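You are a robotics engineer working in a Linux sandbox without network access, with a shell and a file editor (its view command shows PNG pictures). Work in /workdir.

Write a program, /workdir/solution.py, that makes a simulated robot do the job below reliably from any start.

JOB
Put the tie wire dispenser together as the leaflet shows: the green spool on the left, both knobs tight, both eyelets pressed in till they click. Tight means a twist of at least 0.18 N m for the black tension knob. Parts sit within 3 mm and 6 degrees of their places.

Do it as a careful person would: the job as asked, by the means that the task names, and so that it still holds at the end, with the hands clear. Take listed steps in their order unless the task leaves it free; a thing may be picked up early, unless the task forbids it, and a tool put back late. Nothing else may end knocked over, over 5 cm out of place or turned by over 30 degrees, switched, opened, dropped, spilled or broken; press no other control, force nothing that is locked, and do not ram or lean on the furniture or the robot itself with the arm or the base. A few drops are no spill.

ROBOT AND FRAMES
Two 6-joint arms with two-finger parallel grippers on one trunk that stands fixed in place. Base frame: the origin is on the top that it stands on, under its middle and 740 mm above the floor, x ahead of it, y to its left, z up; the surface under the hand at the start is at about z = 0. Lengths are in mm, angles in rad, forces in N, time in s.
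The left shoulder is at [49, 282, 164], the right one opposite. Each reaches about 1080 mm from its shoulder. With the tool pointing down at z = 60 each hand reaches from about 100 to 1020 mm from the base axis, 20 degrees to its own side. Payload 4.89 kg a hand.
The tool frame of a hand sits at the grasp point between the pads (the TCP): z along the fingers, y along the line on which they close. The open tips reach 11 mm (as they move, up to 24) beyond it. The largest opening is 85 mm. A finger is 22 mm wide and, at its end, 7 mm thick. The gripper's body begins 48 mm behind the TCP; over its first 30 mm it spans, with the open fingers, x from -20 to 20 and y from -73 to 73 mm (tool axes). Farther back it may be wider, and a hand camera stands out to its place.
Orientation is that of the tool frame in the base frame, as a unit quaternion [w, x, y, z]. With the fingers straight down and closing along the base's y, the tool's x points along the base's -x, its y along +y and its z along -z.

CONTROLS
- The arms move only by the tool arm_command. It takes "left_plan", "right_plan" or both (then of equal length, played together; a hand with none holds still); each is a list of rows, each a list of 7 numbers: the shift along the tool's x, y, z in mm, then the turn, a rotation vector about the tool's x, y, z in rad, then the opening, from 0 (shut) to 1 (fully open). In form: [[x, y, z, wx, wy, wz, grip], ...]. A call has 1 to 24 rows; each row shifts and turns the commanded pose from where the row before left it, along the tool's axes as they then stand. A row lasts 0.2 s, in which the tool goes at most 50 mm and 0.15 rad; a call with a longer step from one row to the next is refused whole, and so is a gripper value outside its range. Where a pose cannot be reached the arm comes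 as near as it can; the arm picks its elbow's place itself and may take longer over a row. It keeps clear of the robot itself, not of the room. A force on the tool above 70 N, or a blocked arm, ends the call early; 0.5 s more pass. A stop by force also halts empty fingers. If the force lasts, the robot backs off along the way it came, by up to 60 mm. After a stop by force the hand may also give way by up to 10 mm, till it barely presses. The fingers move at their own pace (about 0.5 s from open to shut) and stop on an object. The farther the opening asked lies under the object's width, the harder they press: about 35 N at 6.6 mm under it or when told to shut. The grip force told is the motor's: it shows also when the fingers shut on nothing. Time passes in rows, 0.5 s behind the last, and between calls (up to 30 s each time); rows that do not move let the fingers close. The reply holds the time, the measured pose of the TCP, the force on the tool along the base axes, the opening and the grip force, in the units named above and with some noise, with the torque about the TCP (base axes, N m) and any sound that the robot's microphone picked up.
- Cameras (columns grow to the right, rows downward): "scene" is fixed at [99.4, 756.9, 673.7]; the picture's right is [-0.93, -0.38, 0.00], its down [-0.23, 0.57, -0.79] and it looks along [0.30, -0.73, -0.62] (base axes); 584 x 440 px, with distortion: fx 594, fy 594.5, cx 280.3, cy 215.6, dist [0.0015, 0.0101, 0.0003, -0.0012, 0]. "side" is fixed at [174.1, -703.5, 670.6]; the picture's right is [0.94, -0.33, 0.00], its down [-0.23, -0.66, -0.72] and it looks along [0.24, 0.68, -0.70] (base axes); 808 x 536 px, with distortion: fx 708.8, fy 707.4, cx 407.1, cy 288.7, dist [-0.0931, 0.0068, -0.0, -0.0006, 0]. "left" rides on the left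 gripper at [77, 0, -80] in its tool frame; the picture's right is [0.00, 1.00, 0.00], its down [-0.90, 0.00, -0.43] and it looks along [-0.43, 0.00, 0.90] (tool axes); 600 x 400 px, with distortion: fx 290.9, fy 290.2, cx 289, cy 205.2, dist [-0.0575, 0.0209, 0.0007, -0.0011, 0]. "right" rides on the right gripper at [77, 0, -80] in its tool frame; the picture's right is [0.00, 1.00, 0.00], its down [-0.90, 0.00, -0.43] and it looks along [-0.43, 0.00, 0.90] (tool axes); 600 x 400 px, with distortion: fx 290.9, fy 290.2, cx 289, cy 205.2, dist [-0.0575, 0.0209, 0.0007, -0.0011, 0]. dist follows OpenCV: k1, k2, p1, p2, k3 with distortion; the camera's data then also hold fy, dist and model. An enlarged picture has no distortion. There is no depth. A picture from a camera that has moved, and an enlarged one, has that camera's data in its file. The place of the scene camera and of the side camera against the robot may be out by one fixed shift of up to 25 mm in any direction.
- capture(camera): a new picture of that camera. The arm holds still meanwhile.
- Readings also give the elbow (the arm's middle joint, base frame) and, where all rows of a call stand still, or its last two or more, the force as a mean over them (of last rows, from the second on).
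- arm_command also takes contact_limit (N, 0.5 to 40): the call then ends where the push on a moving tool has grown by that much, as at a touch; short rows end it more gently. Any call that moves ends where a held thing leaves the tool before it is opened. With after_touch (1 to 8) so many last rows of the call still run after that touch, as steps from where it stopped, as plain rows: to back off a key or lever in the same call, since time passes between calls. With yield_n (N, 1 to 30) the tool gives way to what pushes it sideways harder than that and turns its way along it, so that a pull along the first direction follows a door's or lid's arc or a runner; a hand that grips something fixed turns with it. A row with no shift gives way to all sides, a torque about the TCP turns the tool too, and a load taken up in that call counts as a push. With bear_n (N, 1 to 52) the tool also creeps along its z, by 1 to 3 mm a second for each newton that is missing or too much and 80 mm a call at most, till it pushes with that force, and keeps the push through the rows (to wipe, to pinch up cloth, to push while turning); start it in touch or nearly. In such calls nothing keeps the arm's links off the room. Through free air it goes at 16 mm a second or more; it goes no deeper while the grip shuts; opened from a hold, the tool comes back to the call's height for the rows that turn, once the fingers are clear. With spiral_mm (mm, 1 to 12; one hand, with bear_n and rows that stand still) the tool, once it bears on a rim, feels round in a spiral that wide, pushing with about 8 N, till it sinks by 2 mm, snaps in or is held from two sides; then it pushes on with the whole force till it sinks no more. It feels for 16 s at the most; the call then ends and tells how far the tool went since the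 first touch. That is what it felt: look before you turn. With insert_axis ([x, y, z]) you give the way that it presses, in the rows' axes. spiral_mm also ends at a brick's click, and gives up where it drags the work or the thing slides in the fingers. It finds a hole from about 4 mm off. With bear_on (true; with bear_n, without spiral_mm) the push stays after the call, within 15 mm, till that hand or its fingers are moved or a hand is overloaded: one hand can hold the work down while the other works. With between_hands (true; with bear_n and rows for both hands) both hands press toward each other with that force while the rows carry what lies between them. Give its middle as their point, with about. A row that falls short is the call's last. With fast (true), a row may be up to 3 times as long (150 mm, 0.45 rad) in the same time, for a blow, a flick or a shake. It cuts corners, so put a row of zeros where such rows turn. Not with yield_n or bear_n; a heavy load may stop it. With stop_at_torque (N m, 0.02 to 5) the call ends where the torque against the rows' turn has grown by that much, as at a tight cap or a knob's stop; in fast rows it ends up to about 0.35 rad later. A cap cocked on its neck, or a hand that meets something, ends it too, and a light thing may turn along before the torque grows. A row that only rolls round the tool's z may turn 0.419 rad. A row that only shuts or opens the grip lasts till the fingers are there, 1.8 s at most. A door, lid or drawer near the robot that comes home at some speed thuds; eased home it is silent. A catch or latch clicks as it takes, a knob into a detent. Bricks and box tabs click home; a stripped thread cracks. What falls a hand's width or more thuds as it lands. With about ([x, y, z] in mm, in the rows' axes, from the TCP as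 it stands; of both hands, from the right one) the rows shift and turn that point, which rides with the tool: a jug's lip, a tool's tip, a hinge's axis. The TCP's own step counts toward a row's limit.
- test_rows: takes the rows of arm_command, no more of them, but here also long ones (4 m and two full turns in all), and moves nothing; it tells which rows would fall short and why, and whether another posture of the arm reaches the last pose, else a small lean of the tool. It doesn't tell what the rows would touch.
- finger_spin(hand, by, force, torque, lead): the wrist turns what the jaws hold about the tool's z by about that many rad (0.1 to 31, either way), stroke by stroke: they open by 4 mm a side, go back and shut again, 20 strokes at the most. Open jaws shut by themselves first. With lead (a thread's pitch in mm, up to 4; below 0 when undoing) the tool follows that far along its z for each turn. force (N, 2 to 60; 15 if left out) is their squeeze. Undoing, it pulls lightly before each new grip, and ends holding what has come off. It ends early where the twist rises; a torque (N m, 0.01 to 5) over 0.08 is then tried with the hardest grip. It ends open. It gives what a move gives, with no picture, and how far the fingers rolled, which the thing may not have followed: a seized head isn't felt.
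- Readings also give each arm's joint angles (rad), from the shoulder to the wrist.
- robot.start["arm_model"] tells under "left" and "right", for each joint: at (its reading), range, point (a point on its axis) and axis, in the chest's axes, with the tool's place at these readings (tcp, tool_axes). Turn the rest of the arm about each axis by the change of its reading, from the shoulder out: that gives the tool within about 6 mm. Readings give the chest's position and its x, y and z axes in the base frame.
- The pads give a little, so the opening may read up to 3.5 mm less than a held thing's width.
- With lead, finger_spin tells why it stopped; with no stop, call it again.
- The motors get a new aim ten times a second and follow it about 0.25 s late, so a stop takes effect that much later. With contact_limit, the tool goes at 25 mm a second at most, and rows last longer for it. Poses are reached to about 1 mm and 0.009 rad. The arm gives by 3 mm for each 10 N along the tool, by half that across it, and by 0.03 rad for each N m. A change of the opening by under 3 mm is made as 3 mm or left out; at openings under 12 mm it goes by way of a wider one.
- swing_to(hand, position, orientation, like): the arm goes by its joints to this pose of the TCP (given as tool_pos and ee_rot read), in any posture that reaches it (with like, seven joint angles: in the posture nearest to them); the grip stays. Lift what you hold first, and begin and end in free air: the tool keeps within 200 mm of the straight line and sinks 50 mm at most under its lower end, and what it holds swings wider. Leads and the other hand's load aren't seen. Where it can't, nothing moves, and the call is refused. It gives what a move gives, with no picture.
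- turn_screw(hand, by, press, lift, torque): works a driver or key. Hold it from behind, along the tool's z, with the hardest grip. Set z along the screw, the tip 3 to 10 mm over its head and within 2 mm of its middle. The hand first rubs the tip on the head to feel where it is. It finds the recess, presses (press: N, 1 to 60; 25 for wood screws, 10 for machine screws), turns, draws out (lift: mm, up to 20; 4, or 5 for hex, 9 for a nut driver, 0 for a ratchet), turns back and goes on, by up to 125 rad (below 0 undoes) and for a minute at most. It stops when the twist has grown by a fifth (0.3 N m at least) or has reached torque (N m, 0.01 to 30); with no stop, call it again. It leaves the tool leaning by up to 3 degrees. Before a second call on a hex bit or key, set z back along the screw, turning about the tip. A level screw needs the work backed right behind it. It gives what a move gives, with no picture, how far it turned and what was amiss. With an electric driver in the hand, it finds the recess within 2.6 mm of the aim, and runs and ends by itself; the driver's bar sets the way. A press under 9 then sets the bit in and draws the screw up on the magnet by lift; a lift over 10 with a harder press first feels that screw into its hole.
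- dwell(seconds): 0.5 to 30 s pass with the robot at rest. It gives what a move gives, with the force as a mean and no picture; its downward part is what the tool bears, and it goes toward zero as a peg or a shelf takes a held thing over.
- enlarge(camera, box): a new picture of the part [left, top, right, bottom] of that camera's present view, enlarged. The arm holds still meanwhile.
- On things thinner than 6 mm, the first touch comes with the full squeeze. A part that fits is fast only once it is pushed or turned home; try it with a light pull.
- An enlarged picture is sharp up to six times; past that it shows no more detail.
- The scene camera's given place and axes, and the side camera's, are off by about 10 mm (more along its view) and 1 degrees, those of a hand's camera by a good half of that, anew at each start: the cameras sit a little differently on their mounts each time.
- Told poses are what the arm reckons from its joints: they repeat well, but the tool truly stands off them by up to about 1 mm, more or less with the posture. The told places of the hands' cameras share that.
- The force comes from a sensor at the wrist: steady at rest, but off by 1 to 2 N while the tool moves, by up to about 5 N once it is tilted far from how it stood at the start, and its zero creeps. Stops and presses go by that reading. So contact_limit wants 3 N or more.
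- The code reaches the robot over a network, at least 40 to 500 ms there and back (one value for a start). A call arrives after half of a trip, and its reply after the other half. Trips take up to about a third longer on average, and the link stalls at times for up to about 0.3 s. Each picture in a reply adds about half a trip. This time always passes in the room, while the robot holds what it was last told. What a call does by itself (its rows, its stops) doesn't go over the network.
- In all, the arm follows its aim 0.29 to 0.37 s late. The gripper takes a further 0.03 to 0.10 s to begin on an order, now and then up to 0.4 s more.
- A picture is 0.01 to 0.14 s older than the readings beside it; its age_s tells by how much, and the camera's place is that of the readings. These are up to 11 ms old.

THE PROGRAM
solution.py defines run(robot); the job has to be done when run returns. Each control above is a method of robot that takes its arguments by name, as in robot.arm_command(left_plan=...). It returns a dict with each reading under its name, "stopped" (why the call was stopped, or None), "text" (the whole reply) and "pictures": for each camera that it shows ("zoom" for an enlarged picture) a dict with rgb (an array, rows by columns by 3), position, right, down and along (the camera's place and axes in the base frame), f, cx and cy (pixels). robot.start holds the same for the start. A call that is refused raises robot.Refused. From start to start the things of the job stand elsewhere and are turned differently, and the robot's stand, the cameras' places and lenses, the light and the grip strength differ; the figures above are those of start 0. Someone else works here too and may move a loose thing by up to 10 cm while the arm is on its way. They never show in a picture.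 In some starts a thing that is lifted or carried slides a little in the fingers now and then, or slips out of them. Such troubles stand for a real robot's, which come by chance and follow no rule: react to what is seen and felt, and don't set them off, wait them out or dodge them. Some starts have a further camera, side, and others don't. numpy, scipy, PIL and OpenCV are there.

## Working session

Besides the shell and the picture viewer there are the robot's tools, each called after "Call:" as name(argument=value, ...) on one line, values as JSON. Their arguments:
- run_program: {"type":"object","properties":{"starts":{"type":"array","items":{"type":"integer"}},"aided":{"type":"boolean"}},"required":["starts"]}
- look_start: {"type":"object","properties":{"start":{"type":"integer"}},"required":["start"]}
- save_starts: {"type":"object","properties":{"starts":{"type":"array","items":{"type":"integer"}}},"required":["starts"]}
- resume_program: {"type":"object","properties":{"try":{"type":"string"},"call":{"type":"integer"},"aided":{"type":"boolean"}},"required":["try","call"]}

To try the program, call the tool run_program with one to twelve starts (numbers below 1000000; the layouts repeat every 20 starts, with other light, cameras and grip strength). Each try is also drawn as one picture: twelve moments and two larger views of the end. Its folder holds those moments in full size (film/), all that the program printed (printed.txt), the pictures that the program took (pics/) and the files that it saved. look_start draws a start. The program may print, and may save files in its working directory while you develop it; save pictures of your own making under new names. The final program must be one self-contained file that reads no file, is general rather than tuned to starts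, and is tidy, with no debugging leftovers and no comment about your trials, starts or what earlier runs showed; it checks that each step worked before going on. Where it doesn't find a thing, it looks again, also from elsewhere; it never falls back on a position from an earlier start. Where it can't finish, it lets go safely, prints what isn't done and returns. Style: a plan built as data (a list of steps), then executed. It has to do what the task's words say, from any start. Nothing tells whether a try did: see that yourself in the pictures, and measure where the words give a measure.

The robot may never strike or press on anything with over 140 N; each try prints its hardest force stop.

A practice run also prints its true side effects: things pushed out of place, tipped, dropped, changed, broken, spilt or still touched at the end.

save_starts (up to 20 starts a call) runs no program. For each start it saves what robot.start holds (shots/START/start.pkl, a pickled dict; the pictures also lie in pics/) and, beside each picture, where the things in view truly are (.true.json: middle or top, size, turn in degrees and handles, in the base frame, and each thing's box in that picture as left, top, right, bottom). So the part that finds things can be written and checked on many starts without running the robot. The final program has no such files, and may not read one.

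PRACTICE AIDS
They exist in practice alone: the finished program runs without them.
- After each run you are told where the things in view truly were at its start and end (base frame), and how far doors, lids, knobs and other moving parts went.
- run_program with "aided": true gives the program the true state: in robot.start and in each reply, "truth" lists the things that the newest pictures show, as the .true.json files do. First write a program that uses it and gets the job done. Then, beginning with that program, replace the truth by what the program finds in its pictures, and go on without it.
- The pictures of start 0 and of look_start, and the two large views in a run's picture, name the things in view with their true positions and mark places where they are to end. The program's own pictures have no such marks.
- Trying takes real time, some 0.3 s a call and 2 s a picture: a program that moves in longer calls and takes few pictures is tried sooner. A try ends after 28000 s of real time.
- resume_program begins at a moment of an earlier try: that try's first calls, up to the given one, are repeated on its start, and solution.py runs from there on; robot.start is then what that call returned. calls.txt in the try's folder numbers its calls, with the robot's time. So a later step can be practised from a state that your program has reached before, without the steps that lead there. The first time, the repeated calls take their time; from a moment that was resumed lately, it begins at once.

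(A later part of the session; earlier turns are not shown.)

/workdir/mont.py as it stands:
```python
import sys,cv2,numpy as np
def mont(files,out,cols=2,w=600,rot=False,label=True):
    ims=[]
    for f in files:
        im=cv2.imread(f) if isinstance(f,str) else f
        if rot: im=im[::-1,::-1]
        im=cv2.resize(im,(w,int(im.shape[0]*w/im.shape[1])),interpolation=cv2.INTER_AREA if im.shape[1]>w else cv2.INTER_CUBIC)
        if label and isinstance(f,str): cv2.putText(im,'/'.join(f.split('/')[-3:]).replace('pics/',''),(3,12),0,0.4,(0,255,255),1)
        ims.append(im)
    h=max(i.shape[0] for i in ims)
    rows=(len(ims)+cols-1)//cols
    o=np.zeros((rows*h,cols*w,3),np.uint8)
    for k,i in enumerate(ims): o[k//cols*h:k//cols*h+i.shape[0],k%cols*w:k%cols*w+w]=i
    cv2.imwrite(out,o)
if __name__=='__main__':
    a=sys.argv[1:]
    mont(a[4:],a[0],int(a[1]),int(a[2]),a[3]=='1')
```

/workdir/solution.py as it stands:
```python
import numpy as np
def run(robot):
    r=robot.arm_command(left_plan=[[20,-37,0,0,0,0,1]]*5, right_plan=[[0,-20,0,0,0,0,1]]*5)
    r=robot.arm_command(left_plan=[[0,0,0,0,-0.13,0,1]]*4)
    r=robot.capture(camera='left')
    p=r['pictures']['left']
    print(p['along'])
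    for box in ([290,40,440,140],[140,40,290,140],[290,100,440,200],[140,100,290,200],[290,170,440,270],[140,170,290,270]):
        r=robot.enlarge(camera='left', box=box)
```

View /workdir/v/a.png

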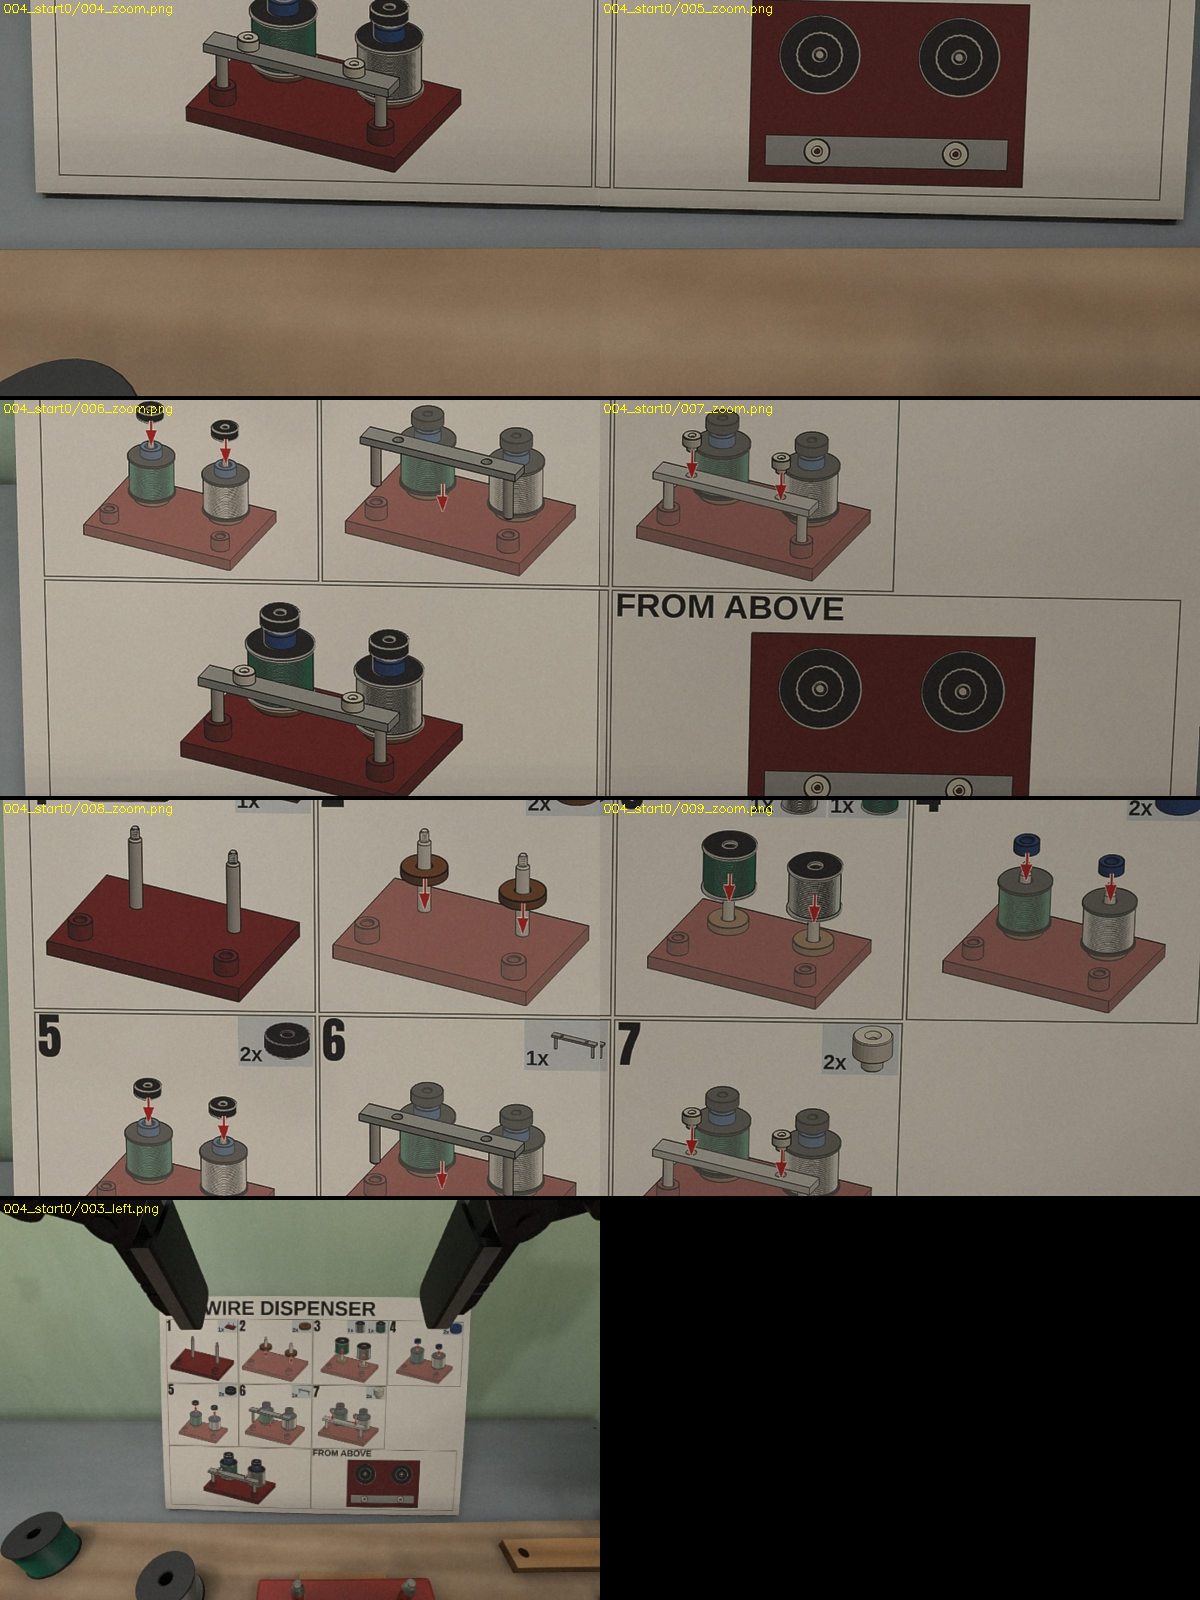

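```bash
cd /workdir; python3 mont.py v/a.png 4 440 0 $(for i in 1 2 3 4 5 6 7 8 9 10 11 12; do echo shots/$i/pics/000_scene.png; done); ls shots/*/pics/000_side.png | wc -l; python3 - <<'E'
import pickle,numpy as np
for s in range(20):
    d=pickle.load(open(f'shots/{s}/start.pkl','rb'))
    P=d['pictures']
    print(s,d['left_tool_pos'],d['right_tool_pos'],d['chest position'],P['scene']['position'],P['scene']['rgb'].shape,P['left']['rgb'].shape,P['left']['f'],P['right']['f'],'side' in P, np.round(P['left']['position']-d['left_tool_pos']))
E
```

```text
20
0 [501.5, 251.1, 346.3] [520.3, -209.9, 274.4] [-0.0, 0.0, 164.1] [ 99.4 756.9 673.7] (440, 584, 3) (400, 600, 3) 290.9 290.9 True [-78.   0.  80.]
1 [541.3, 296.8, 284.2] [535.6, -166.6, 342.8] [-0.0, 0.0, 164.0] [  18.3 -748.5  643.8] (440, 584, 3) (400, 600, 3) 290.9 290.9 True [-76.   0.  80.]
2 [549.1, 114.6, 293.5] [615.5, -437.6, 263.3] [-0.2, 0.1, 164.1] [358.5 725.  715.8] (440, 584, 3) (400, 600, 3) 290.9 290.9 True [-77.   1.  80.]
3 [618.1, 419.5, 257.5] [541.3, -149.2, 266.9] [0.1, -0.2, 163.7] [  173.7 -1019.9   821.2] (440, 584, 3) (400, 600, 3) 290.9 290.9 True [-77.  -1.  80.]
4 [494.8, 264.0, 350.0] [530.3, -182.9, 288.7] [-0.0, -0.1, 164.0] [ 65.2 765.  628.9] (440, 584, 3) (400, 600, 3) 290.9 290.9 True [-76.  -0.  80.]
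5 [661.8, 283.8, 290.1] [517.1, -217.6, 320.1] [-0.1, -0.0, 164.0] [  91.9 -717.5 1200.6] (440, 584, 3) (400, 600, 3) 290.9 290.9 True [-78.   0.  80.]
6 [537.8, 335.5, 310.5] [556.0, -76.0, 278.4] [-0.1, 0.0, 164.0] [ 222.8 -727.1  653.2] (440, 584, 3) (400, 600, 3) 290.9 290.9 True [-77.  -0.  80.]
7 [555.6, 252.7, 286.6] [530.7, -181.5, 330.5] [0.0, -0.0, 164.1] [ 306.7 -773.7  705.4] (440, 584, 3) (400, 600, 3) 290.9 290.9 True [-78.   0.  80.]
8 [670.8, 423.6, 299.2] [545.5, -132.4, 333.9] [-0.0, 0.0, 164.1] [ 230.2 -121.  1078.5] (440, 584, 3) (400, 600, 3) 290.9 290.9 True [-77.   1.  80.]
9 [623.1, 330.9, 314.4] [629.7, -280.1, 317.0] [0.2, -0.0, 164.2] [ 231.6 -727.1  659.6] (440, 584, 3) (400, 600, 3) 290.9 290.9 True [-74.   0.  75.]
10 [563.6, 306.3, 320.0] [541.7, -145.1, 301.2] [0.1, 0.0, 163.9] [ 284.2 -776.1 1060.4] (440, 584, 3) (400, 600, 3) 290.9 290.9 True [-78.   1.  80.]
11 [525.0, 198.4, 341.4] [527.9, -191.2, 288.3] [0.2, -0.1, 164.0] [ 218.7 -722.8 1243.9] (440, 584, 3) (400, 600, 3) 290.9 290.9 True [-78.  -1.  80.]
12 [582.1, 345.6, 274.8] [548.0, -116.5, 283.8] [0.1, 0.1, 164.1] [ 389.8 -708.1 1167.4] (440, 584, 3) (400, 600, 3) 290.9 290.9 True [-78.  -1.  80.]
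13 [559.8, 216.9, 347.5] [501.4, -250.0, 288.4] [-0.1, -0.1, 164.0] [ 108.3 -798.3  636.3] (440, 584, 3) (400, 600, 3) 290.9 290.9 True [-77.  -1.  80.]
14 [506.1, 241.3, 359.0] [581.0, -276.3, 263.8] [0.1, 0.1, 164.1] [ 220.3 -619.1  875.9] (440, 584, 3) (400, 600, 3) 290.9 290.9 True [-76.  -0.  80.]
15 [612.6, 336.2, 300.6] [630.6, -315.0, 286.9] [0.0, 0.0, 164.0] [  34.3  -23.4 1018. ] (440, 584, 3) (400, 600, 3) 290.9 290.9 True [-77.  -1.  80.]
16 [541.3, 148.0, 337.7] [483.2, -284.8, 342.6] [-0.1, -0.1, 164.0] [ 41.3 722.1 665.4] (440, 584, 3) (400, 600, 3) 290.9 290.9 True [-78.  -1.  80.]
17 [535.3, 168.0, 364.9] [504.0, -246.9, 266.3] [0.0, 0.1, 164.1] [ 105.6 -639.3  883.2] (440, 584, 3) (400, 600, 3) 290.9 290.9 True [-77.   1.  80.]
18 [607.3, 233.1, 335.9] [614.5, -287.6, 300.0] [0.1, -0.1, 164.0] [355.8 776.6 631.8] (440, 584, 3) (400, 600, 3) 290.9 290.9 True [-76.   0.  80.]
19 [614.8, 162.1, 300.5] [633.5, -375.2, 341.3] [-0.1, 0.2, 164.0] [ 86.7 793.2 739.7] (440, 584, 3) (400, 600, 3) 290.9 290.9 True [-78.   0.  80.]
```

View /workdir/v/a.png

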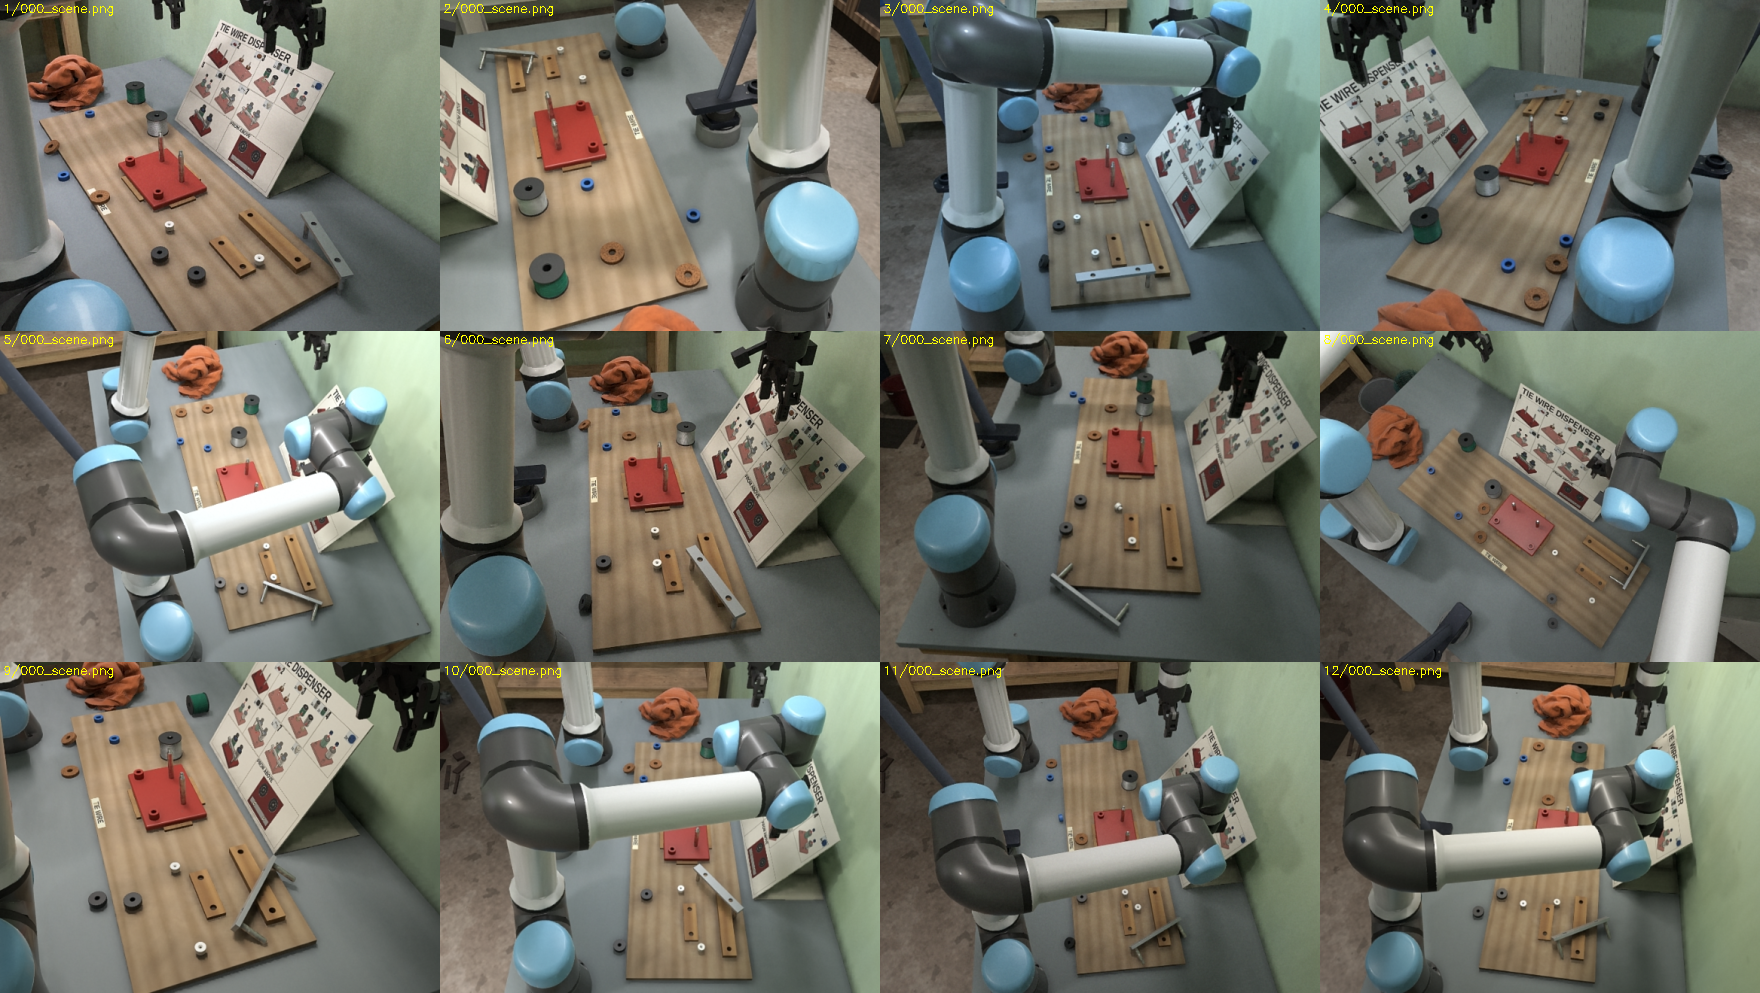

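```bash
cd /workdir; python3 - <<'E'
import pickle,numpy as np
from scipy.spatial.transform import Rotation as Ro
np.set_printoptions(precision=4,suppress=True,linewidth=200)
for s in (0,1,2,9,12):
    d=pickle.load(open(f'shots/{s}/start.pkl','rb'))
    for h in('left','right'):
        P=d['pictures'][h]; q=d[h+'_ee_rot']; R=Ro.from_quat(q[1:]+q[:1]).as_matrix()
        print(s,h,q,R.T@(P['position']-d[h+'_tool_pos']),R.T@P['along'],R.T@P['right'],P['f'],P['cx'],P['cy'],P['dist'])
E
mkdir -p dev; cat > dev/lib0.py <<'E'
import numpy as np, pickle, time
from scipy.spatial.transform import Rotation as Ro
np.set_printoptions(precision=2,suppress=True,linewidth=200)
def rot(v): return Ro.from_rotvec(v).as_matrix()
def rotvec(R): return Ro.from_matrix(R).as_rotvec()
def down(yaw=0.,pitch=0.,roll=0.):
    return rot([0,0,yaw])@np.diag([-1.,1,-1])@rot([0,pitch,0])@rot([roll,0,0])
class Bot:
    def __init__(s,robot):
        s.r=robot; s.last=robot.start; s.grip={'left':1.,'right':1.}; s.log=[]
    def call(s,name,**k):
        r=getattr(s.r,name)(**k)
        if 'left_tool_pos' in r: s.last=r
        return r
    def pose(s,h):
        q=s.last[h+'_ee_rot']; return np.array(s.last[h+'_tool_pos']),Ro.from_quat(list(q[1:])+list(q[:1])).as_matrix()
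    def rows(s,h,p1,R1,step=40,turn=0.13,grip=None,start=None):
        p,R=start or s.pose(h); w=rotvec(R.T@R1); g=s.grip[h] if grip is None else grip
        n=max(1,int(np.ceil(max(np.linalg.norm(p1-p)/step,np.linalg.norm(w)/turn))))
        return [[*((R@rot(w*i/n)).T@(p1-p)/n),*(w/n),g] for i in range(n)]
    def go(s,h,p1,R1=None,step=40,grip=None,**k):
        if R1 is None: R1=s.pose(h)[1]
        if grip is not None: s.grip[h]=grip
        rows=s.rows(h,np.array(p1,float),R1,step)
        while rows:
            r=s.call('arm_command',**{h+'_plan':[[float(x) for x in r] for r in rows[:24]]},**k); rows=rows[24:]
            if r['stopped']: print('STOP',r['stopped']); break
        return r
    def setgrip(s,h,w):
        s.grip[h]=w/85
        return s.call('arm_command',**{h+'_plan':[[0,0,0,0,0,0,w/85]]})
    def show(s,h,tag=''):
        l=s.last; p,R=s.pose(h)
        print(tag,l['time'],p,'z',R[:,2]*1000,'F',l[h+'_ft_force'],'T',l[h+'_ft_torque'],'w',l[h+'_grip_width'],l[h+'_grip_force'],l['stopped'],{k:v for k,v in l.items() if not k.startswith(('left','right','chest')) and k not in('text','time','stopped','truth','pictures')} or '')
    def zoom(s,h,X,size,tag=''):
        p,R=s.pose(h); c=p+R@[77,0,-80]; A=R@np.array([[0,1,0],[-.9019,0,-.432],[-.432,0,.9019]]).T
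        x=A.T@(np.array(X,float)-c); u=289+291*x[0]/x[2]; v=205+291*x[1]/x[2]; hh=min(199,max(33.4,291*size/2/x[2])); hw=hh*1.5
        u=min(max(u,hw),600-hw); v=min(max(v,hh),400-hh)
        r=s.r.enlarge(camera=h,box=[int(round(t)) for t in(u-hw,v-hh,u+hw,v+hh)])
        s.log.append(dict(tag=tag,hand=h,p=p,R=R,w=s.last[h+'_grip_width'],pic=r['pictures']['zoom'],truth=r.get('truth'),q=s.last[h+'_joint angles']))
        return r
    def cap(s,h,tag=''):
        p,R=s.pose(h); r=s.r.capture(camera=h)
        s.log.append(dict(tag=tag,hand=h,p=p,R=R,w=s.last[h+'_grip_width'],pic=r['pictures'][h],truth=r.get('truth'),q=s.last[h+'_joint angles']))
        return r
    def aim(s,h,X,R,dist):
        """camera axis through X"""
        a=R@[-.432,0,.9019]; return s.go(h,np.array(X)-a*dist-R@[77,0,-80],R)
    def save(s): pickle.dump(s.log,open('log.pkl','wb'))
def things(robot,name): 
    return sorted([t for t in robot.start['truth'] if name in t['name']],key=lambda t:t['centre'][1])
E
cat > dev/e1.py <<'E'
def run(robot):
    b=Bot(robot); h='left'
    b.go('right',[400,-380,300],down())
    T=np.array([330,190,150.])
    for i in range(3):
        b.go(h,T,down()); b.show(h,'go')
    for i in range(2):
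        b.call('arm_command',left_plan=[[0,0,0,0,0,0,1]]*2); b.show(h,'still')
    for i in range(3):
        b.call('arm_command',left_plan=[[0.3,0,0,0,0,0,1]]); b.show(h,'x-.3')
    # finger reach by touch on the board
    for w in (85,70,55,42,25,12,0):
        b.go(h,[420,290,50],down(1.57)); b.setgrip(h,w); b.show(h,'grip')
        r=b.go(h,[420,290,15],down(1.57),step=1.5,contact_limit=4); b.show(h,'touch')
        r=b.call('dwell',seconds=0.6); b.show(h,'dwell')
    print(r['text'])
    b.go(h,[420,290,150],down(1.57),grip=1)
    b.go(h,[330,190,180],down())
    F=np.array([365,30,40.])
    for yaw,pitch,dist in[(0,0,260),(0,0.45,260),(-.9,0,260),(-1.57,0,260),(.8,0,260),(1.5,0,260),(0,-.3,260)]:
        b.aim(h,F,down(yaw,pitch),dist); b.show(h,'view')
        b.zoom(h,F,170,'foot')
        for X in([332,102,42],[332,-42,42],[402,78,100],[402,-18,100]): b.zoom(h,X,30,'feat')
    b.save()
E
cat dev/lib0.py dev/e1.py > solution.py
```

```text
0 left [-0.001, 0.0, 1.0, 0.0] [ 77.7596   0.4    -79.7446] [-0.4325 -0.0007  0.9017] [-0.0012  1.      0.0003] 290.9 289.0 205.2 [-0.0575  0.0209  0.0007 -0.0011  0.    ]
0 right [0.0, -0.001, 1.0, 0.0] [ 77.2      0.0544 -80.    ] [-0.4324 -0.0009  0.9017] [-0.0014  1.      0.0003] 290.9 289.0 205.2 [-0.0575  0.0209  0.0007 -0.0011  0.    ]
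1 left [0.0, 0.0, 1.0, 0.0] [ 75.8   0.1 -79.9] [-0.4311  0.001   0.9023] [ 0.0003  1.     -0.001 ] 290.9 289.0 205.2 [-0.0575  0.0209  0.0007 -0.0011  0.    ]
1 right [0.0, 0.0, 1.0, 0.0] [ 76.8   0.3 -80.2] [-0.4309  0.0005  0.9024] [ 0.0001  1.     -0.0005] 290.9 289.0 205.2 [-0.0575  0.0209  0.0007 -0.0011  0.    ]
2 left [0.001, 0.0, 1.0, 0.0] [ 77.2406   0.7    -79.7546] [-0.4299 -0.0019  0.903 ] [-0.0009  1.      0.0017] 290.9 289.0 205.2 [-0.0575  0.0209  0.0007 -0.0011  0.    ]
2 right [0.0, 0.0, 1.0, 0.0] [ 77.3  -0.1 -79.8] [-0.4312 -0.0004  0.9023] [-0.0007  1.      0.0002] 290.9 289.0 205.2 [-0.0575  0.0209  0.0007 -0.0011  0.    ]
9 left [0.001, -0.002, 1.0, 0.0] [ 74.2477   0.5973 -75.3486] [-0.4288 -0.0026  0.9034] [-0.0017  1.      0.0021] 290.9 289.0 205.2 [-0.0575  0.0209  0.0007 -0.0011  0.    ]
9 right [0.0, 0.0, 1.0, 0.0] [ 77.    0.4 -80.5] [-0.4292 -0.0015  0.9032] [-0.0011  1.      0.0011] 290.9 289.0 205.2 [-0.0575  0.0209  0.0007 -0.0011  0.    ]
12 left [-0.001, -0.001, 1.0, 0.0] [ 77.7603  -0.4446 -79.5446] [-0.4314  0.0004  0.9022] [-0.0004  1.     -0.0007] 290.9 289.0 205.2 [-0.0575  0.0209  0.0007 -0.0011  0.    ]
12 right [0.0, -0.001, 1.0, 0.0] [ 76.901   -0.4462 -79.9   ] [-0.4306  0.0005  0.9026] [-0.0006  1.     -0.0009] 290.9 289.0 205.2 [-0.0575  0.0209  0.0007 -0.0011  0.    ]
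```

Call:
run_program(starts=[0], aided=true)

```text
start 0: the program ran to its end; ended at 85 s after 81 calls; force stops 0; side effects: none; picture: runs/005_start0/film.png
truly, at the start (base frame, mm): wire guide bridge middle [441.0, -330.0, 43.0], turned 173.0 degrees; cork brake pad middle [343.0, 210.0, 19.0], turned 18.0 degrees; green wire spool middle [469.0, 384.0, 39.0], turned 143.0 degrees; blue thrust collar middle [206.0, 305.0, 13.0], turned -90.0 degrees; cork brake pad middle [315.0, 297.0, 19.0], turned -16.0 degrees; bare wire spool middle [424.0, 212.0, 39.0], turned -23.0 degrees; blue thrust collar middle [267.0, 133.0, 20.0], turned 63.0 degrees; black tension knob middle [189.0, -202.0, 8.0], turned -110.0 degrees; white guide eyelet middle [413.0, -256.0, 23.0], turned -95.0 degrees; black tension knob middle [205.0, -318.0, 14.0], turned 121.0 degrees; white guide eyelet middle [323.0, -277.0, 23.0], turned 83.0 degrees; tie wire leaflet middle [633.0, 64.0, 133.0], turned -92.0 degrees; red dispenser foot middle [375.0, 30.0, 62.0], turned -90.0 degrees; tie wire work board middle [365.0, 30.0, 14.0], turned -90.0 degrees
truly, at the end (base frame, mm): wire guide bridge middle [441.0, -330.0, 43.0], turned 173.0 degrees; cork brake pad middle [343.0, 210.0, 19.0], turned 18.0 degrees; green wire spool middle [469.0, 384.0, 39.0], turned 143.0 degrees; blue thrust collar middle [206.0, 305.0, 13.0], turned -90.0 degrees; cork brake pad middle [315.0, 297.0, 19.0], turned -16.0 degrees; bare wire spool middle [424.0, 212.0, 39.0], turned -23.0 degrees; blue thrust collar middle [267.0, 133.0, 20.0], turned 63.0 degrees; black tension knob middle [189.0, -202.0, 8.0], turned -110.0 degrees; white guide eyelet middle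 [413.0, -256.0, 23.0], turned -95.0 degrees; black tension knob middle [205.0, -318.0, 14.0], turned 121.0 degrees; white guide eyelet middle [323.0, -277.0, 23.0], turned 83.0 degrees; red dispenser foot middle [375.0, 30.0, 62.0], turned -90.0 degrees; tie wire work board middle [365.0, 30.0, 14.0], turned -90.0 degrees; tie wire leaflet middle [633.0, 64.0, 133.0], turned -92.0 degrees
99.98] F [-0.4, 0.5, 0.4] T [-0.07, -0.04, 0.01] w 12.5 0.0 None 
grip 54.3 [419.6 290.4  50.2] z [  -0.02   -5.66 -999.98] F [0.1, 0.3, -0.6] T [-0.04, 0.02, -0.01] w 0.0 25.4 None 
STOP stopped in row 11 (left hand): the force on the tool changed by as much as was asked; the commanded pose now lies on the row's line, as far along as the tool got
touch 57.0 [419.5 290.1  37.8] z [   -0.01    -2.83 -1000.  ] F [0.2, -0.1, 0.7] T [0.0, 0.06, -0.01] w 0.0 25.4 stopped in row 11 (left hand): the force on the tool changed by as much as was asked; the commanded pose now lies on the row's line, as far along as the tool got {'stopped in row 11 (left hand)': "the force on the tool changed by as much as was asked; the commanded pose now lies on the row's line, as far along as the tool got"}
dwell 58.2 [419.6 290.1  37.8] z [   -0.01    -2.83 -1000.  ] F [0.1, 0.1, 0.4] T [-0.02, 0.05, 0.01] w 0.0 24.9 None 
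time: 58.2
left_tool_pos: [419.6, 290.1, 37.8]
left_ee_rot: [-0.001, -0.705, 0.709, -0.001]
left_ft_force: [0.1, 0.1, 0.4]
left_mean force: [0.08, -0.01, 0.42]
left_ft_torque: [-0.02, 0.05, 0.01]
left_grip_width: 0.0
left_grip_force: 24.9
left_joint angles: [-0.014, 0.038, 0.0, 2.44, 2.478, 1.567, 1.552]
left_elbow: [76.0, 412.9, 589.0]
right_tool_pos: [400.2, -378.8, 300.2]
right_ee_rot: [0.0, -0.001, 1.0, 0.0]
right_ft_force: [0.8, -0.2, 0.7]
right_mean force: [0.9, -0.28, 0.66]
right_ft_torque: [0.04, 0.12, 0.0]
right_grip_width: 85.2
right_grip_force: 0.1
right_joint angles: [-0.281, -0.429, 0.0, 2.021, 1.592, 1.571, -0.283]
right_elbow: [-108.1, -364.0, 551.1]
chest position: [-0.0, 0.0, 164.1]
chest axes: [[1.0, 0.0, 0.0], [0.0, 1.0, 0.0], [0.0, 0.0, 1.0]]
view 65.1 [329.7  29.8 195.4] z [  -4.      2.   -999.99] F [0.0, 0.8, -0.1] T [-0.11, 0.04, 0.0] w 84.8 0.0 None 
view 67.3 [400.4  30.8 195.2] z [-434.67  -10.19 -900.53] F [1.0, -1.0, -1.2] T [0.14, 0.23, -0.06] w 84.8 0.0 None 
view 70.3 [343.7  57.3 193.7] z [   3.55    2.72 -999.99] F [0.4, 0.4, 0.1] T [-0.03, 0.07, 0.01] w 84.8 0.0 None 
view 73.0 [364.6  65.9 194.1] z [   -1.41    -1.42 -1000.  ] F [0.1, -0.1, 0.0] T [0.0, 0.03, -0.01] w 84.8 0.1 None 
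view 78.2 [340.6   4.  194.6] z [  -0.48    6.31 -999.98] F [0.0, 0.3, -0.4] T [-0.04, 0.04, -0.02] w 84.8 0.1 None 
view 80.8 [362.8  -4.3 194.6] z [    0.     0. -1000.] F [-0.2, 0.3, -0.4] T [-0.06, -0.02, -0.02] w 84.8 0.0 None 
view 84.7 [285.5  30.3 176.5] z [ 296.51   -5.93 -955.01] F [-0.2, 0.8, 0.5] T [-0.09, 0.01, -0.03] w 84.8 0.2 None
```

```bash
cd /workdir; ls runs/005_start0
```

```text
calls.txt
film
film.png
log.pkl
pics
printed.txt
solution.py
```

```bash
cd /workdir; grep -v STOP runs/005_start0/printed.txt | head -29 | cut -c1-140; python3 mont.py v/a.png 5 360 0 $(ls runs/005_start0/pics/*zoom.png | head -20)
```

```text
go 4.0 [329.4 190.1 149.5] z [    0.     2. -1000.] F [0.2, -0.3, -0.1] T [0.02, 0.05, -0.01] w 85.2 0.1 None 
go 4.9 [330.7 190.5 150.4] z [   -2.     0. -1000.] F [0.2, 0.1, -0.1] T [-0.02, 0.04, -0.02] w 85.2 0.2 None 
go 5.8 [329.8 189.  149.5] z [   -2.     0. -1000.] F [0.3, -0.1, 0.0] T [0.02, 0.05, 0.0] w 85.2 0.0 None 
still 6.9 [329.8 189.1 149.6] z [   -2.     0. -1000.] F [0.2, 0.3, 0.0] T [-0.05, 0.03, -0.01] w 85.2 0.1 None 
still 8.0 [329.8 189.1 149.6] z [   -2.     0. -1000.] F [0.1, 0.4, -0.3] T [-0.04, 0.03, -0.01] w 85.2 0.1 None 
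x-.3 8.9 [329.8 189.1 149.6] z [   -2.     0. -1000.] F [0.0, 0.0, -0.1] T [0.0, 0.02, -0.01] w 85.2 0.2 None 
x-.3 9.8 [328.6 189.4 149.8] z [   -2.     0. -1000.] F [0.1, 0.2, -0.4] T [-0.01, 0.02, -0.01] w 85.2 0.0 None 
x-.3 10.7 [328.6 189.4 149.8] z [   -2.     0. -1000.] F [0.4, -0.3, -0.2] T [0.06, 0.07, 0.0] w 85.2 0.1 None 
grip 14.9 [420.3 290.1  49.9] z [   4.25   -1.41 -999.99] F [-0.4, -0.1, 0.1] T [0.01, -0.05, 0.01] w 85.2 0.1 None 
touch 19.5 [420.8 289.5  24.8] z [    1.41    -1.42 -1000.  ] F [0.2, -0.3, 0.2] T [0.01, 0.03, 0.01] w 85.2 0.1 stopped in row 20 (left han
dwell 20.7 [420.8 289.5  24.8] z [   4.24   -1.43 -999.99] F [-0.1, 0.0, 0.3] T [-0.02, 0.0, 0.0] w 85.2 0.1 None 
grip 22.7 [420.1 290.3  49.9] z [   4.25   -1.41 -999.99] F [0.0, 0.0, -0.6] T [-0.01, 0.02, -0.04] w 70.5 0.0 None 
touch 26.5 [420.1 290.4  30.2] z [  -2.82   -2.83 -999.99] F [-0.3, 0.3, 1.2] T [-0.05, -0.01, -0.02] w 70.5 0.0 stopped in row 16 (left han
dwell 27.7 [420.1 290.4  30.2] z [  -4.24   -4.24 -999.98] F [0.3, -0.1, 0.5] T [-0.02, 0.06, -0.02] w 70.5 0.3 None 
grip 29.7 [420.3 289.4  50. ] z [   1.4     7.07 -999.97] F [-0.2, 0.2, -0.9] T [-0.02, -0.01, -0.03] w 55.2 0.2 None 
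touch 32.9 [420.1 289.7  33.7] z [    1.41    -1.42 -1000.  ] F [0.1, 0.2, 0.8] T [-0.04, 0.02, 0.0] w 55.2 0.0 stopped in row 13 (left hand
dwell 34.1 [420.  289.7  33.8] z [    2.83    -0.01 -1000.  ] F [0.1, 0.1, 0.3] T [-0.01, 0.01, 0.0] w 55.2 0.1 None 
grip 36.1 [420.1 290.4  50.3] z [    2.83     0.   -1000.  ] F [-0.3, -0.3, -0.5] T [0.03, -0.01, -0.03] w 42.5 0.1 None 
touch 39.1 [420.2 290.3  36.2] z [  -4.25   -1.41 -999.99] F [-0.4, 0.1, 0.4] T [-0.01, -0.03, 0.0] w 42.5 0.1 stopped in row 12 (left hand)
dwell 40.3 [420.2 290.3  36.2] z [  -5.66   -2.82 -999.98] F [0.0, -0.4, 0.5] T [0.01, 0.01, -0.01] w 42.5 0.4 None 
grip 42.3 [419.1 289.9  49.5] z [    2.83    -0.   -1000.  ] F [-0.3, 0.4, 0.1] T [-0.04, -0.03, 0.0] w 25.2 0.1 None 
touch 45.3 [419.  289.9  37.7] z [    2.83    -0.   -1000.  ] F [0.3, -0.1, 0.9] T [0.01, 0.04, -0.01] w 25.2 0.1 stopped in row 12 (left ha
dwell 46.5 [419.1 289.9  37.7] z [    2.83    -0.   -1000.  ] F [0.2, 0.0, 0.3] T [-0.03, 0.05, -0.01] w 25.2 0.0 None 
grip 48.5 [420.1 289.5  50.3] z [  -2.84    5.65 -999.98] F [-0.1, 0.1, -0.9] T [-0.01, 0.02, -0.02] w 12.5 0.1 None 
touch 51.1 [420.6 289.6  38.2] z [  -2.84    5.65 -999.98] F [0.2, 0.9, 0.3] T [-0.14, 0.04, 0.01] w 12.5 0.1 stopped in row 10 (left hand):
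dwell 52.3 [420.6 289.6  38.2] z [  -2.84    5.65 -999.98] F [-0.4, 0.5, 0.4] T [-0.07, -0.04, 0.01] w 12.5 0.0 None 
grip 54.3 [419.6 290.4  50.2] z [  -0.02   -5.66 -999.98] F [0.1, 0.3, -0.6] T [-0.04, 0.02, -0.01] w 0.0 25.4 None 
touch 57.0 [419.5 290.1  37.8] z [   -0.01    -2.83 -1000.  ] F [0.2, -0.1, 0.7] T [0.0, 0.06, -0.01] w 0.0 25.4 stopped in row 11 (left han
dwell 58.2 [419.6 290.1  37.8] z [   -0.01    -2.83 -1000.  ] F [0.1, 0.1, 0.4] T [-0.02, 0.05, 0.01] w 0.0 24.9 None 
```

View /workdir/v/a.png

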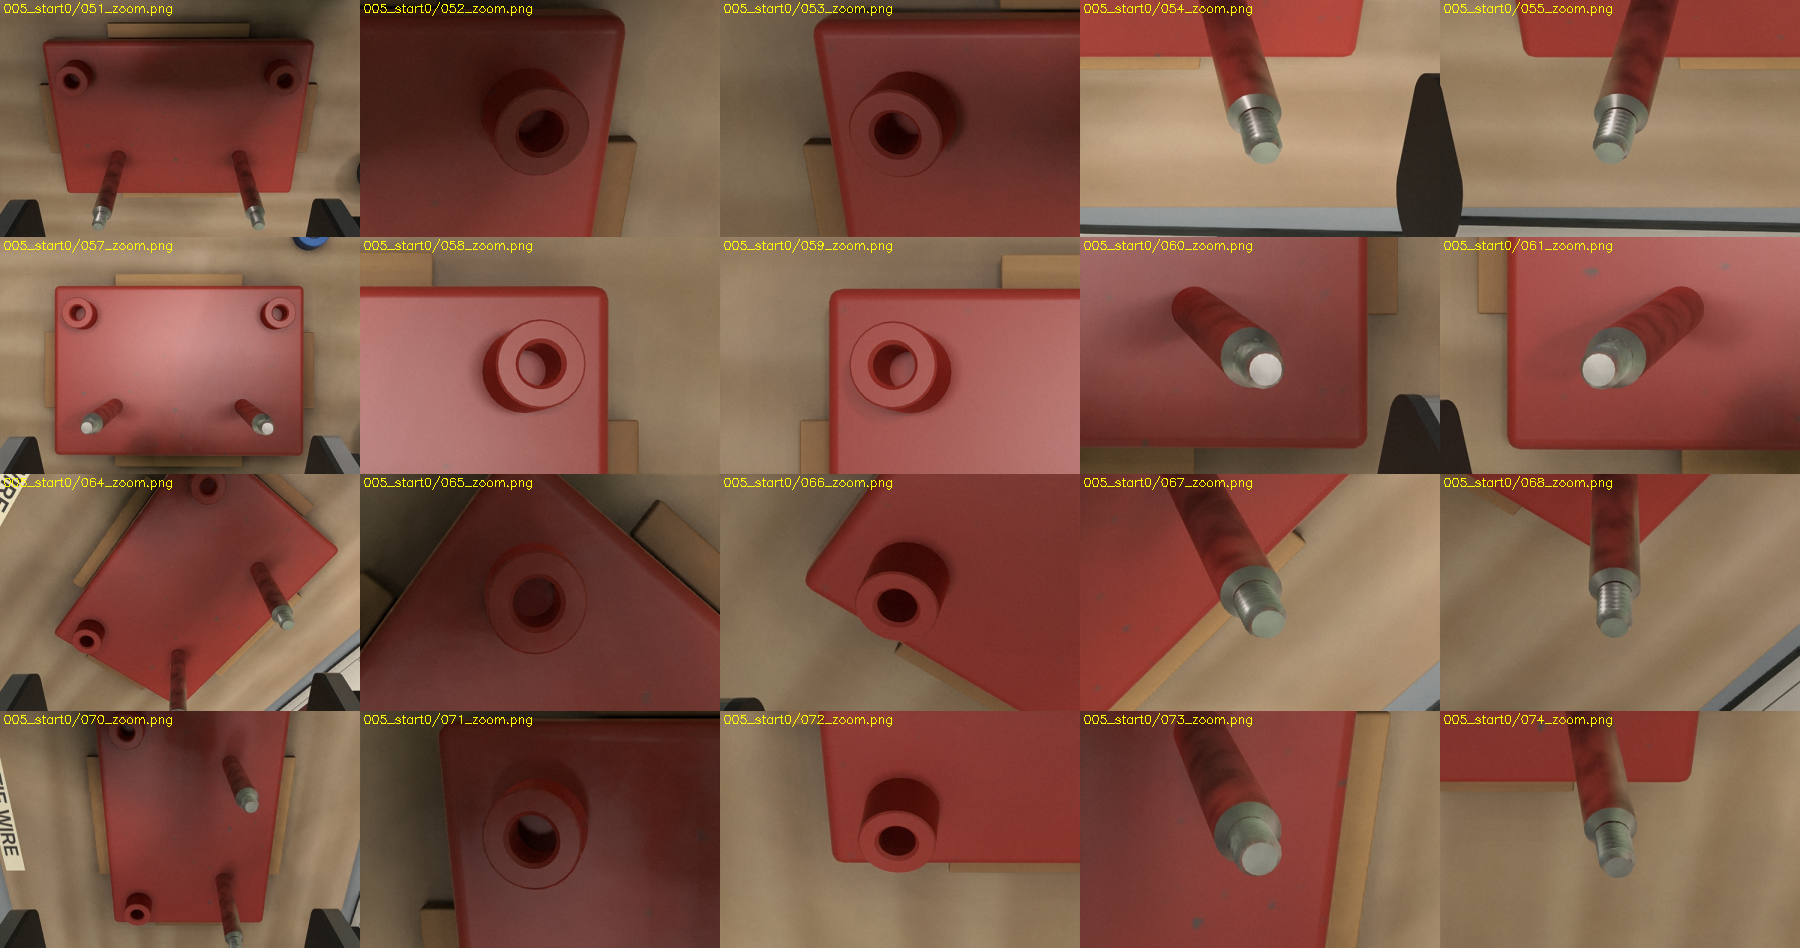

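```bash
cd /workdir; cat > dev/e2.py <<'E'
def run(robot):
    b=Bot(robot); h='left'
    b.go('right',[400,-380,300],down())
    b.go(h,[330,190,150.],down())
    D=[]
    def mv(rows,**k):
        r=b.call('arm_command',left_plan=[list(x)+[1] for x in rows],**k); p,R=b.pose(h)
        D.append((np.sum(rows,0),len(rows),p,rotvec(down().T@R),r['time'],r['left_joint angles'],k))
    mv([[0]*6])
    for i in range(10): mv([[0.2,0,0,0,0,0]])
    for i in range(8): mv([[0,0.6,0,0,0,0]])
    for i in range(10): mv([[0,0,2.,0,0,0]])
    for i in range(10): mv([[0,0,10.*(-1)**i,0,0,0]])
    for i in range(6): mv([[0,0,2.*(-1)**i,0,0,0]]*6,contact_limit=5)
    for i in range(6): mv([[0,0,0,0.004,0,0]])
    for i in range(3): mv([[0,0,0,0,0,0]]*3)
    pickle.dump(D,open('D.pkl','wb'))
    b.go(h,[330,190,150.],down())
    def views(h,X,size,tag,vs):
        for yaw,pitch,dist in vs:
            b.aim(h,X,down(yaw,pitch),dist); b.zoom(h,X,size,tag)
    views(h,[343,210,19],60,'pad',[(0,0,170),(0,.45,170),(0,-.5,200)])
    views(h,[267,133,20],40,'collar',[(0,0,170),(0,.45,170),(0,-.5,200)])
    views(h,[424,212,39],90,'spool',[(0,0,220),(0,.45,220),(0,-.5,220)])
    b.go(h,[350,300,120.],down())
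    for w in (85,40,0):
        b.setgrip(h,w); b.cap(h,'fing')
    b.go(h,[400,330,300],down(),grip=1)
    h='right'
    views(h,[189,-202,8],50,'knob',[(0.6,0,170),(0,.45,170),(1.57,-.5,200)])
    views(h,[323,-277,23],30,'eye',[(0,0,170),(0,.45,170),(1.57,-.5,200)])
    views(h,[413,-256,23],30,'eyelying',[(0,0,190),(0,.45,190)])
    views(h,[441,-330,43],160,'bridge',[(0,0,270),(0,.45,270),(1.57,0,270),(1.57,-.5,270)])
    F=np.array([365,30,40.])
    for yaw,pitch,dist in[(0,0,260),(0,0.45,260),(.9,0,260),(1.57,0,260),(-.8,0,260),(0,-.3,260)]:
        b.aim(h,F,down(yaw,pitch),dist); b.zoom(h,F,170,'foot')
    # gripper seen from the side by the other hand
    b.go(h,[350,-150,200],down(1.57,-1.0))
    b.go('left',[400,150,100],down(0))
    for yaw in (0,1.57):
        b.go('left',[400,150,100],down(yaw))
        for w in (85,25):
            b.setgrip('left',w)
            b.zoom(h,[400,150,190],330,'gripper')
    b.save()
E
cat dev/lib0.py dev/e2.py > solution.py
```

```text
(no output)
```

Call:
run_program(starts=[0], aided=true)

```text
start 0: the program ran to its end; ended at 146 s after 131 calls; force stops 0; side effects: none; picture: runs/006_start0/film.png
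truly, at the start (base frame, mm): wire guide bridge middle [441.0, -330.0, 43.0], turned 173.0 degrees; cork brake pad middle [343.0, 210.0, 19.0], turned 18.0 degrees; green wire spool middle [469.0, 384.0, 39.0], turned 143.0 degrees; blue thrust collar middle [206.0, 305.0, 13.0], turned -90.0 degrees; cork brake pad middle [315.0, 297.0, 19.0], turned -16.0 degrees; bare wire spool middle [424.0, 212.0, 39.0], turned -23.0 degrees; blue thrust collar middle [267.0, 133.0, 20.0], turned 63.0 degrees; black tension knob middle [189.0, -202.0, 8.0], turned -110.0 degrees; white guide eyelet middle [413.0, -256.0, 23.0], turned -95.0 degrees; black tension knob middle [205.0, -318.0, 14.0], turned 121.0 degrees; white guide eyelet middle [323.0, -277.0, 23.0], turned 83.0 degrees; tie wire leaflet middle [633.0, 64.0, 133.0], turned -92.0 degrees; red dispenser foot middle [375.0, 30.0, 62.0], turned -90.0 degrees; tie wire work board middle [365.0, 30.0, 14.0], turned -90.0 degrees
truly, at the end (base frame, mm): wire guide bridge middle [441.0, -330.0, 43.0], turned 173.0 degrees; cork brake pad middle [343.0, 210.0, 19.0], turned 18.0 degrees; green wire spool middle [469.0, 384.0, 39.0], turned 143.0 degrees; blue thrust collar middle [206.0, 305.0, 13.0], turned -90.0 degrees; cork brake pad middle [315.0, 297.0, 19.0], turned -16.0 degrees; bare wire spool middle [424.0, 212.0, 39.0], turned -23.0 degrees; blue thrust collar middle [267.0, 133.0, 20.0], turned 63.0 degrees; black tension knob middle [189.0, -202.0, 8.0], turned -110.0 degrees; white guide eyelet middle [413.0, -256.0, 23.0], turned -95.0 degrees; black tension knob middle [205.0, -318.0, 14.0], turned 121.0 degrees; white guide eyelet middle [323.0, -277.0, 23.0], turned 83.0 degrees; red dispenser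 foot middle [375.0, 30.0, 62.0], turned -90.0 degrees; tie wire work board middle [365.0, 30.0, 14.0], turned -90.0 degrees; tie wire leaflet middle [633.0, 64.0, 133.0], turned -92.0 degrees
```

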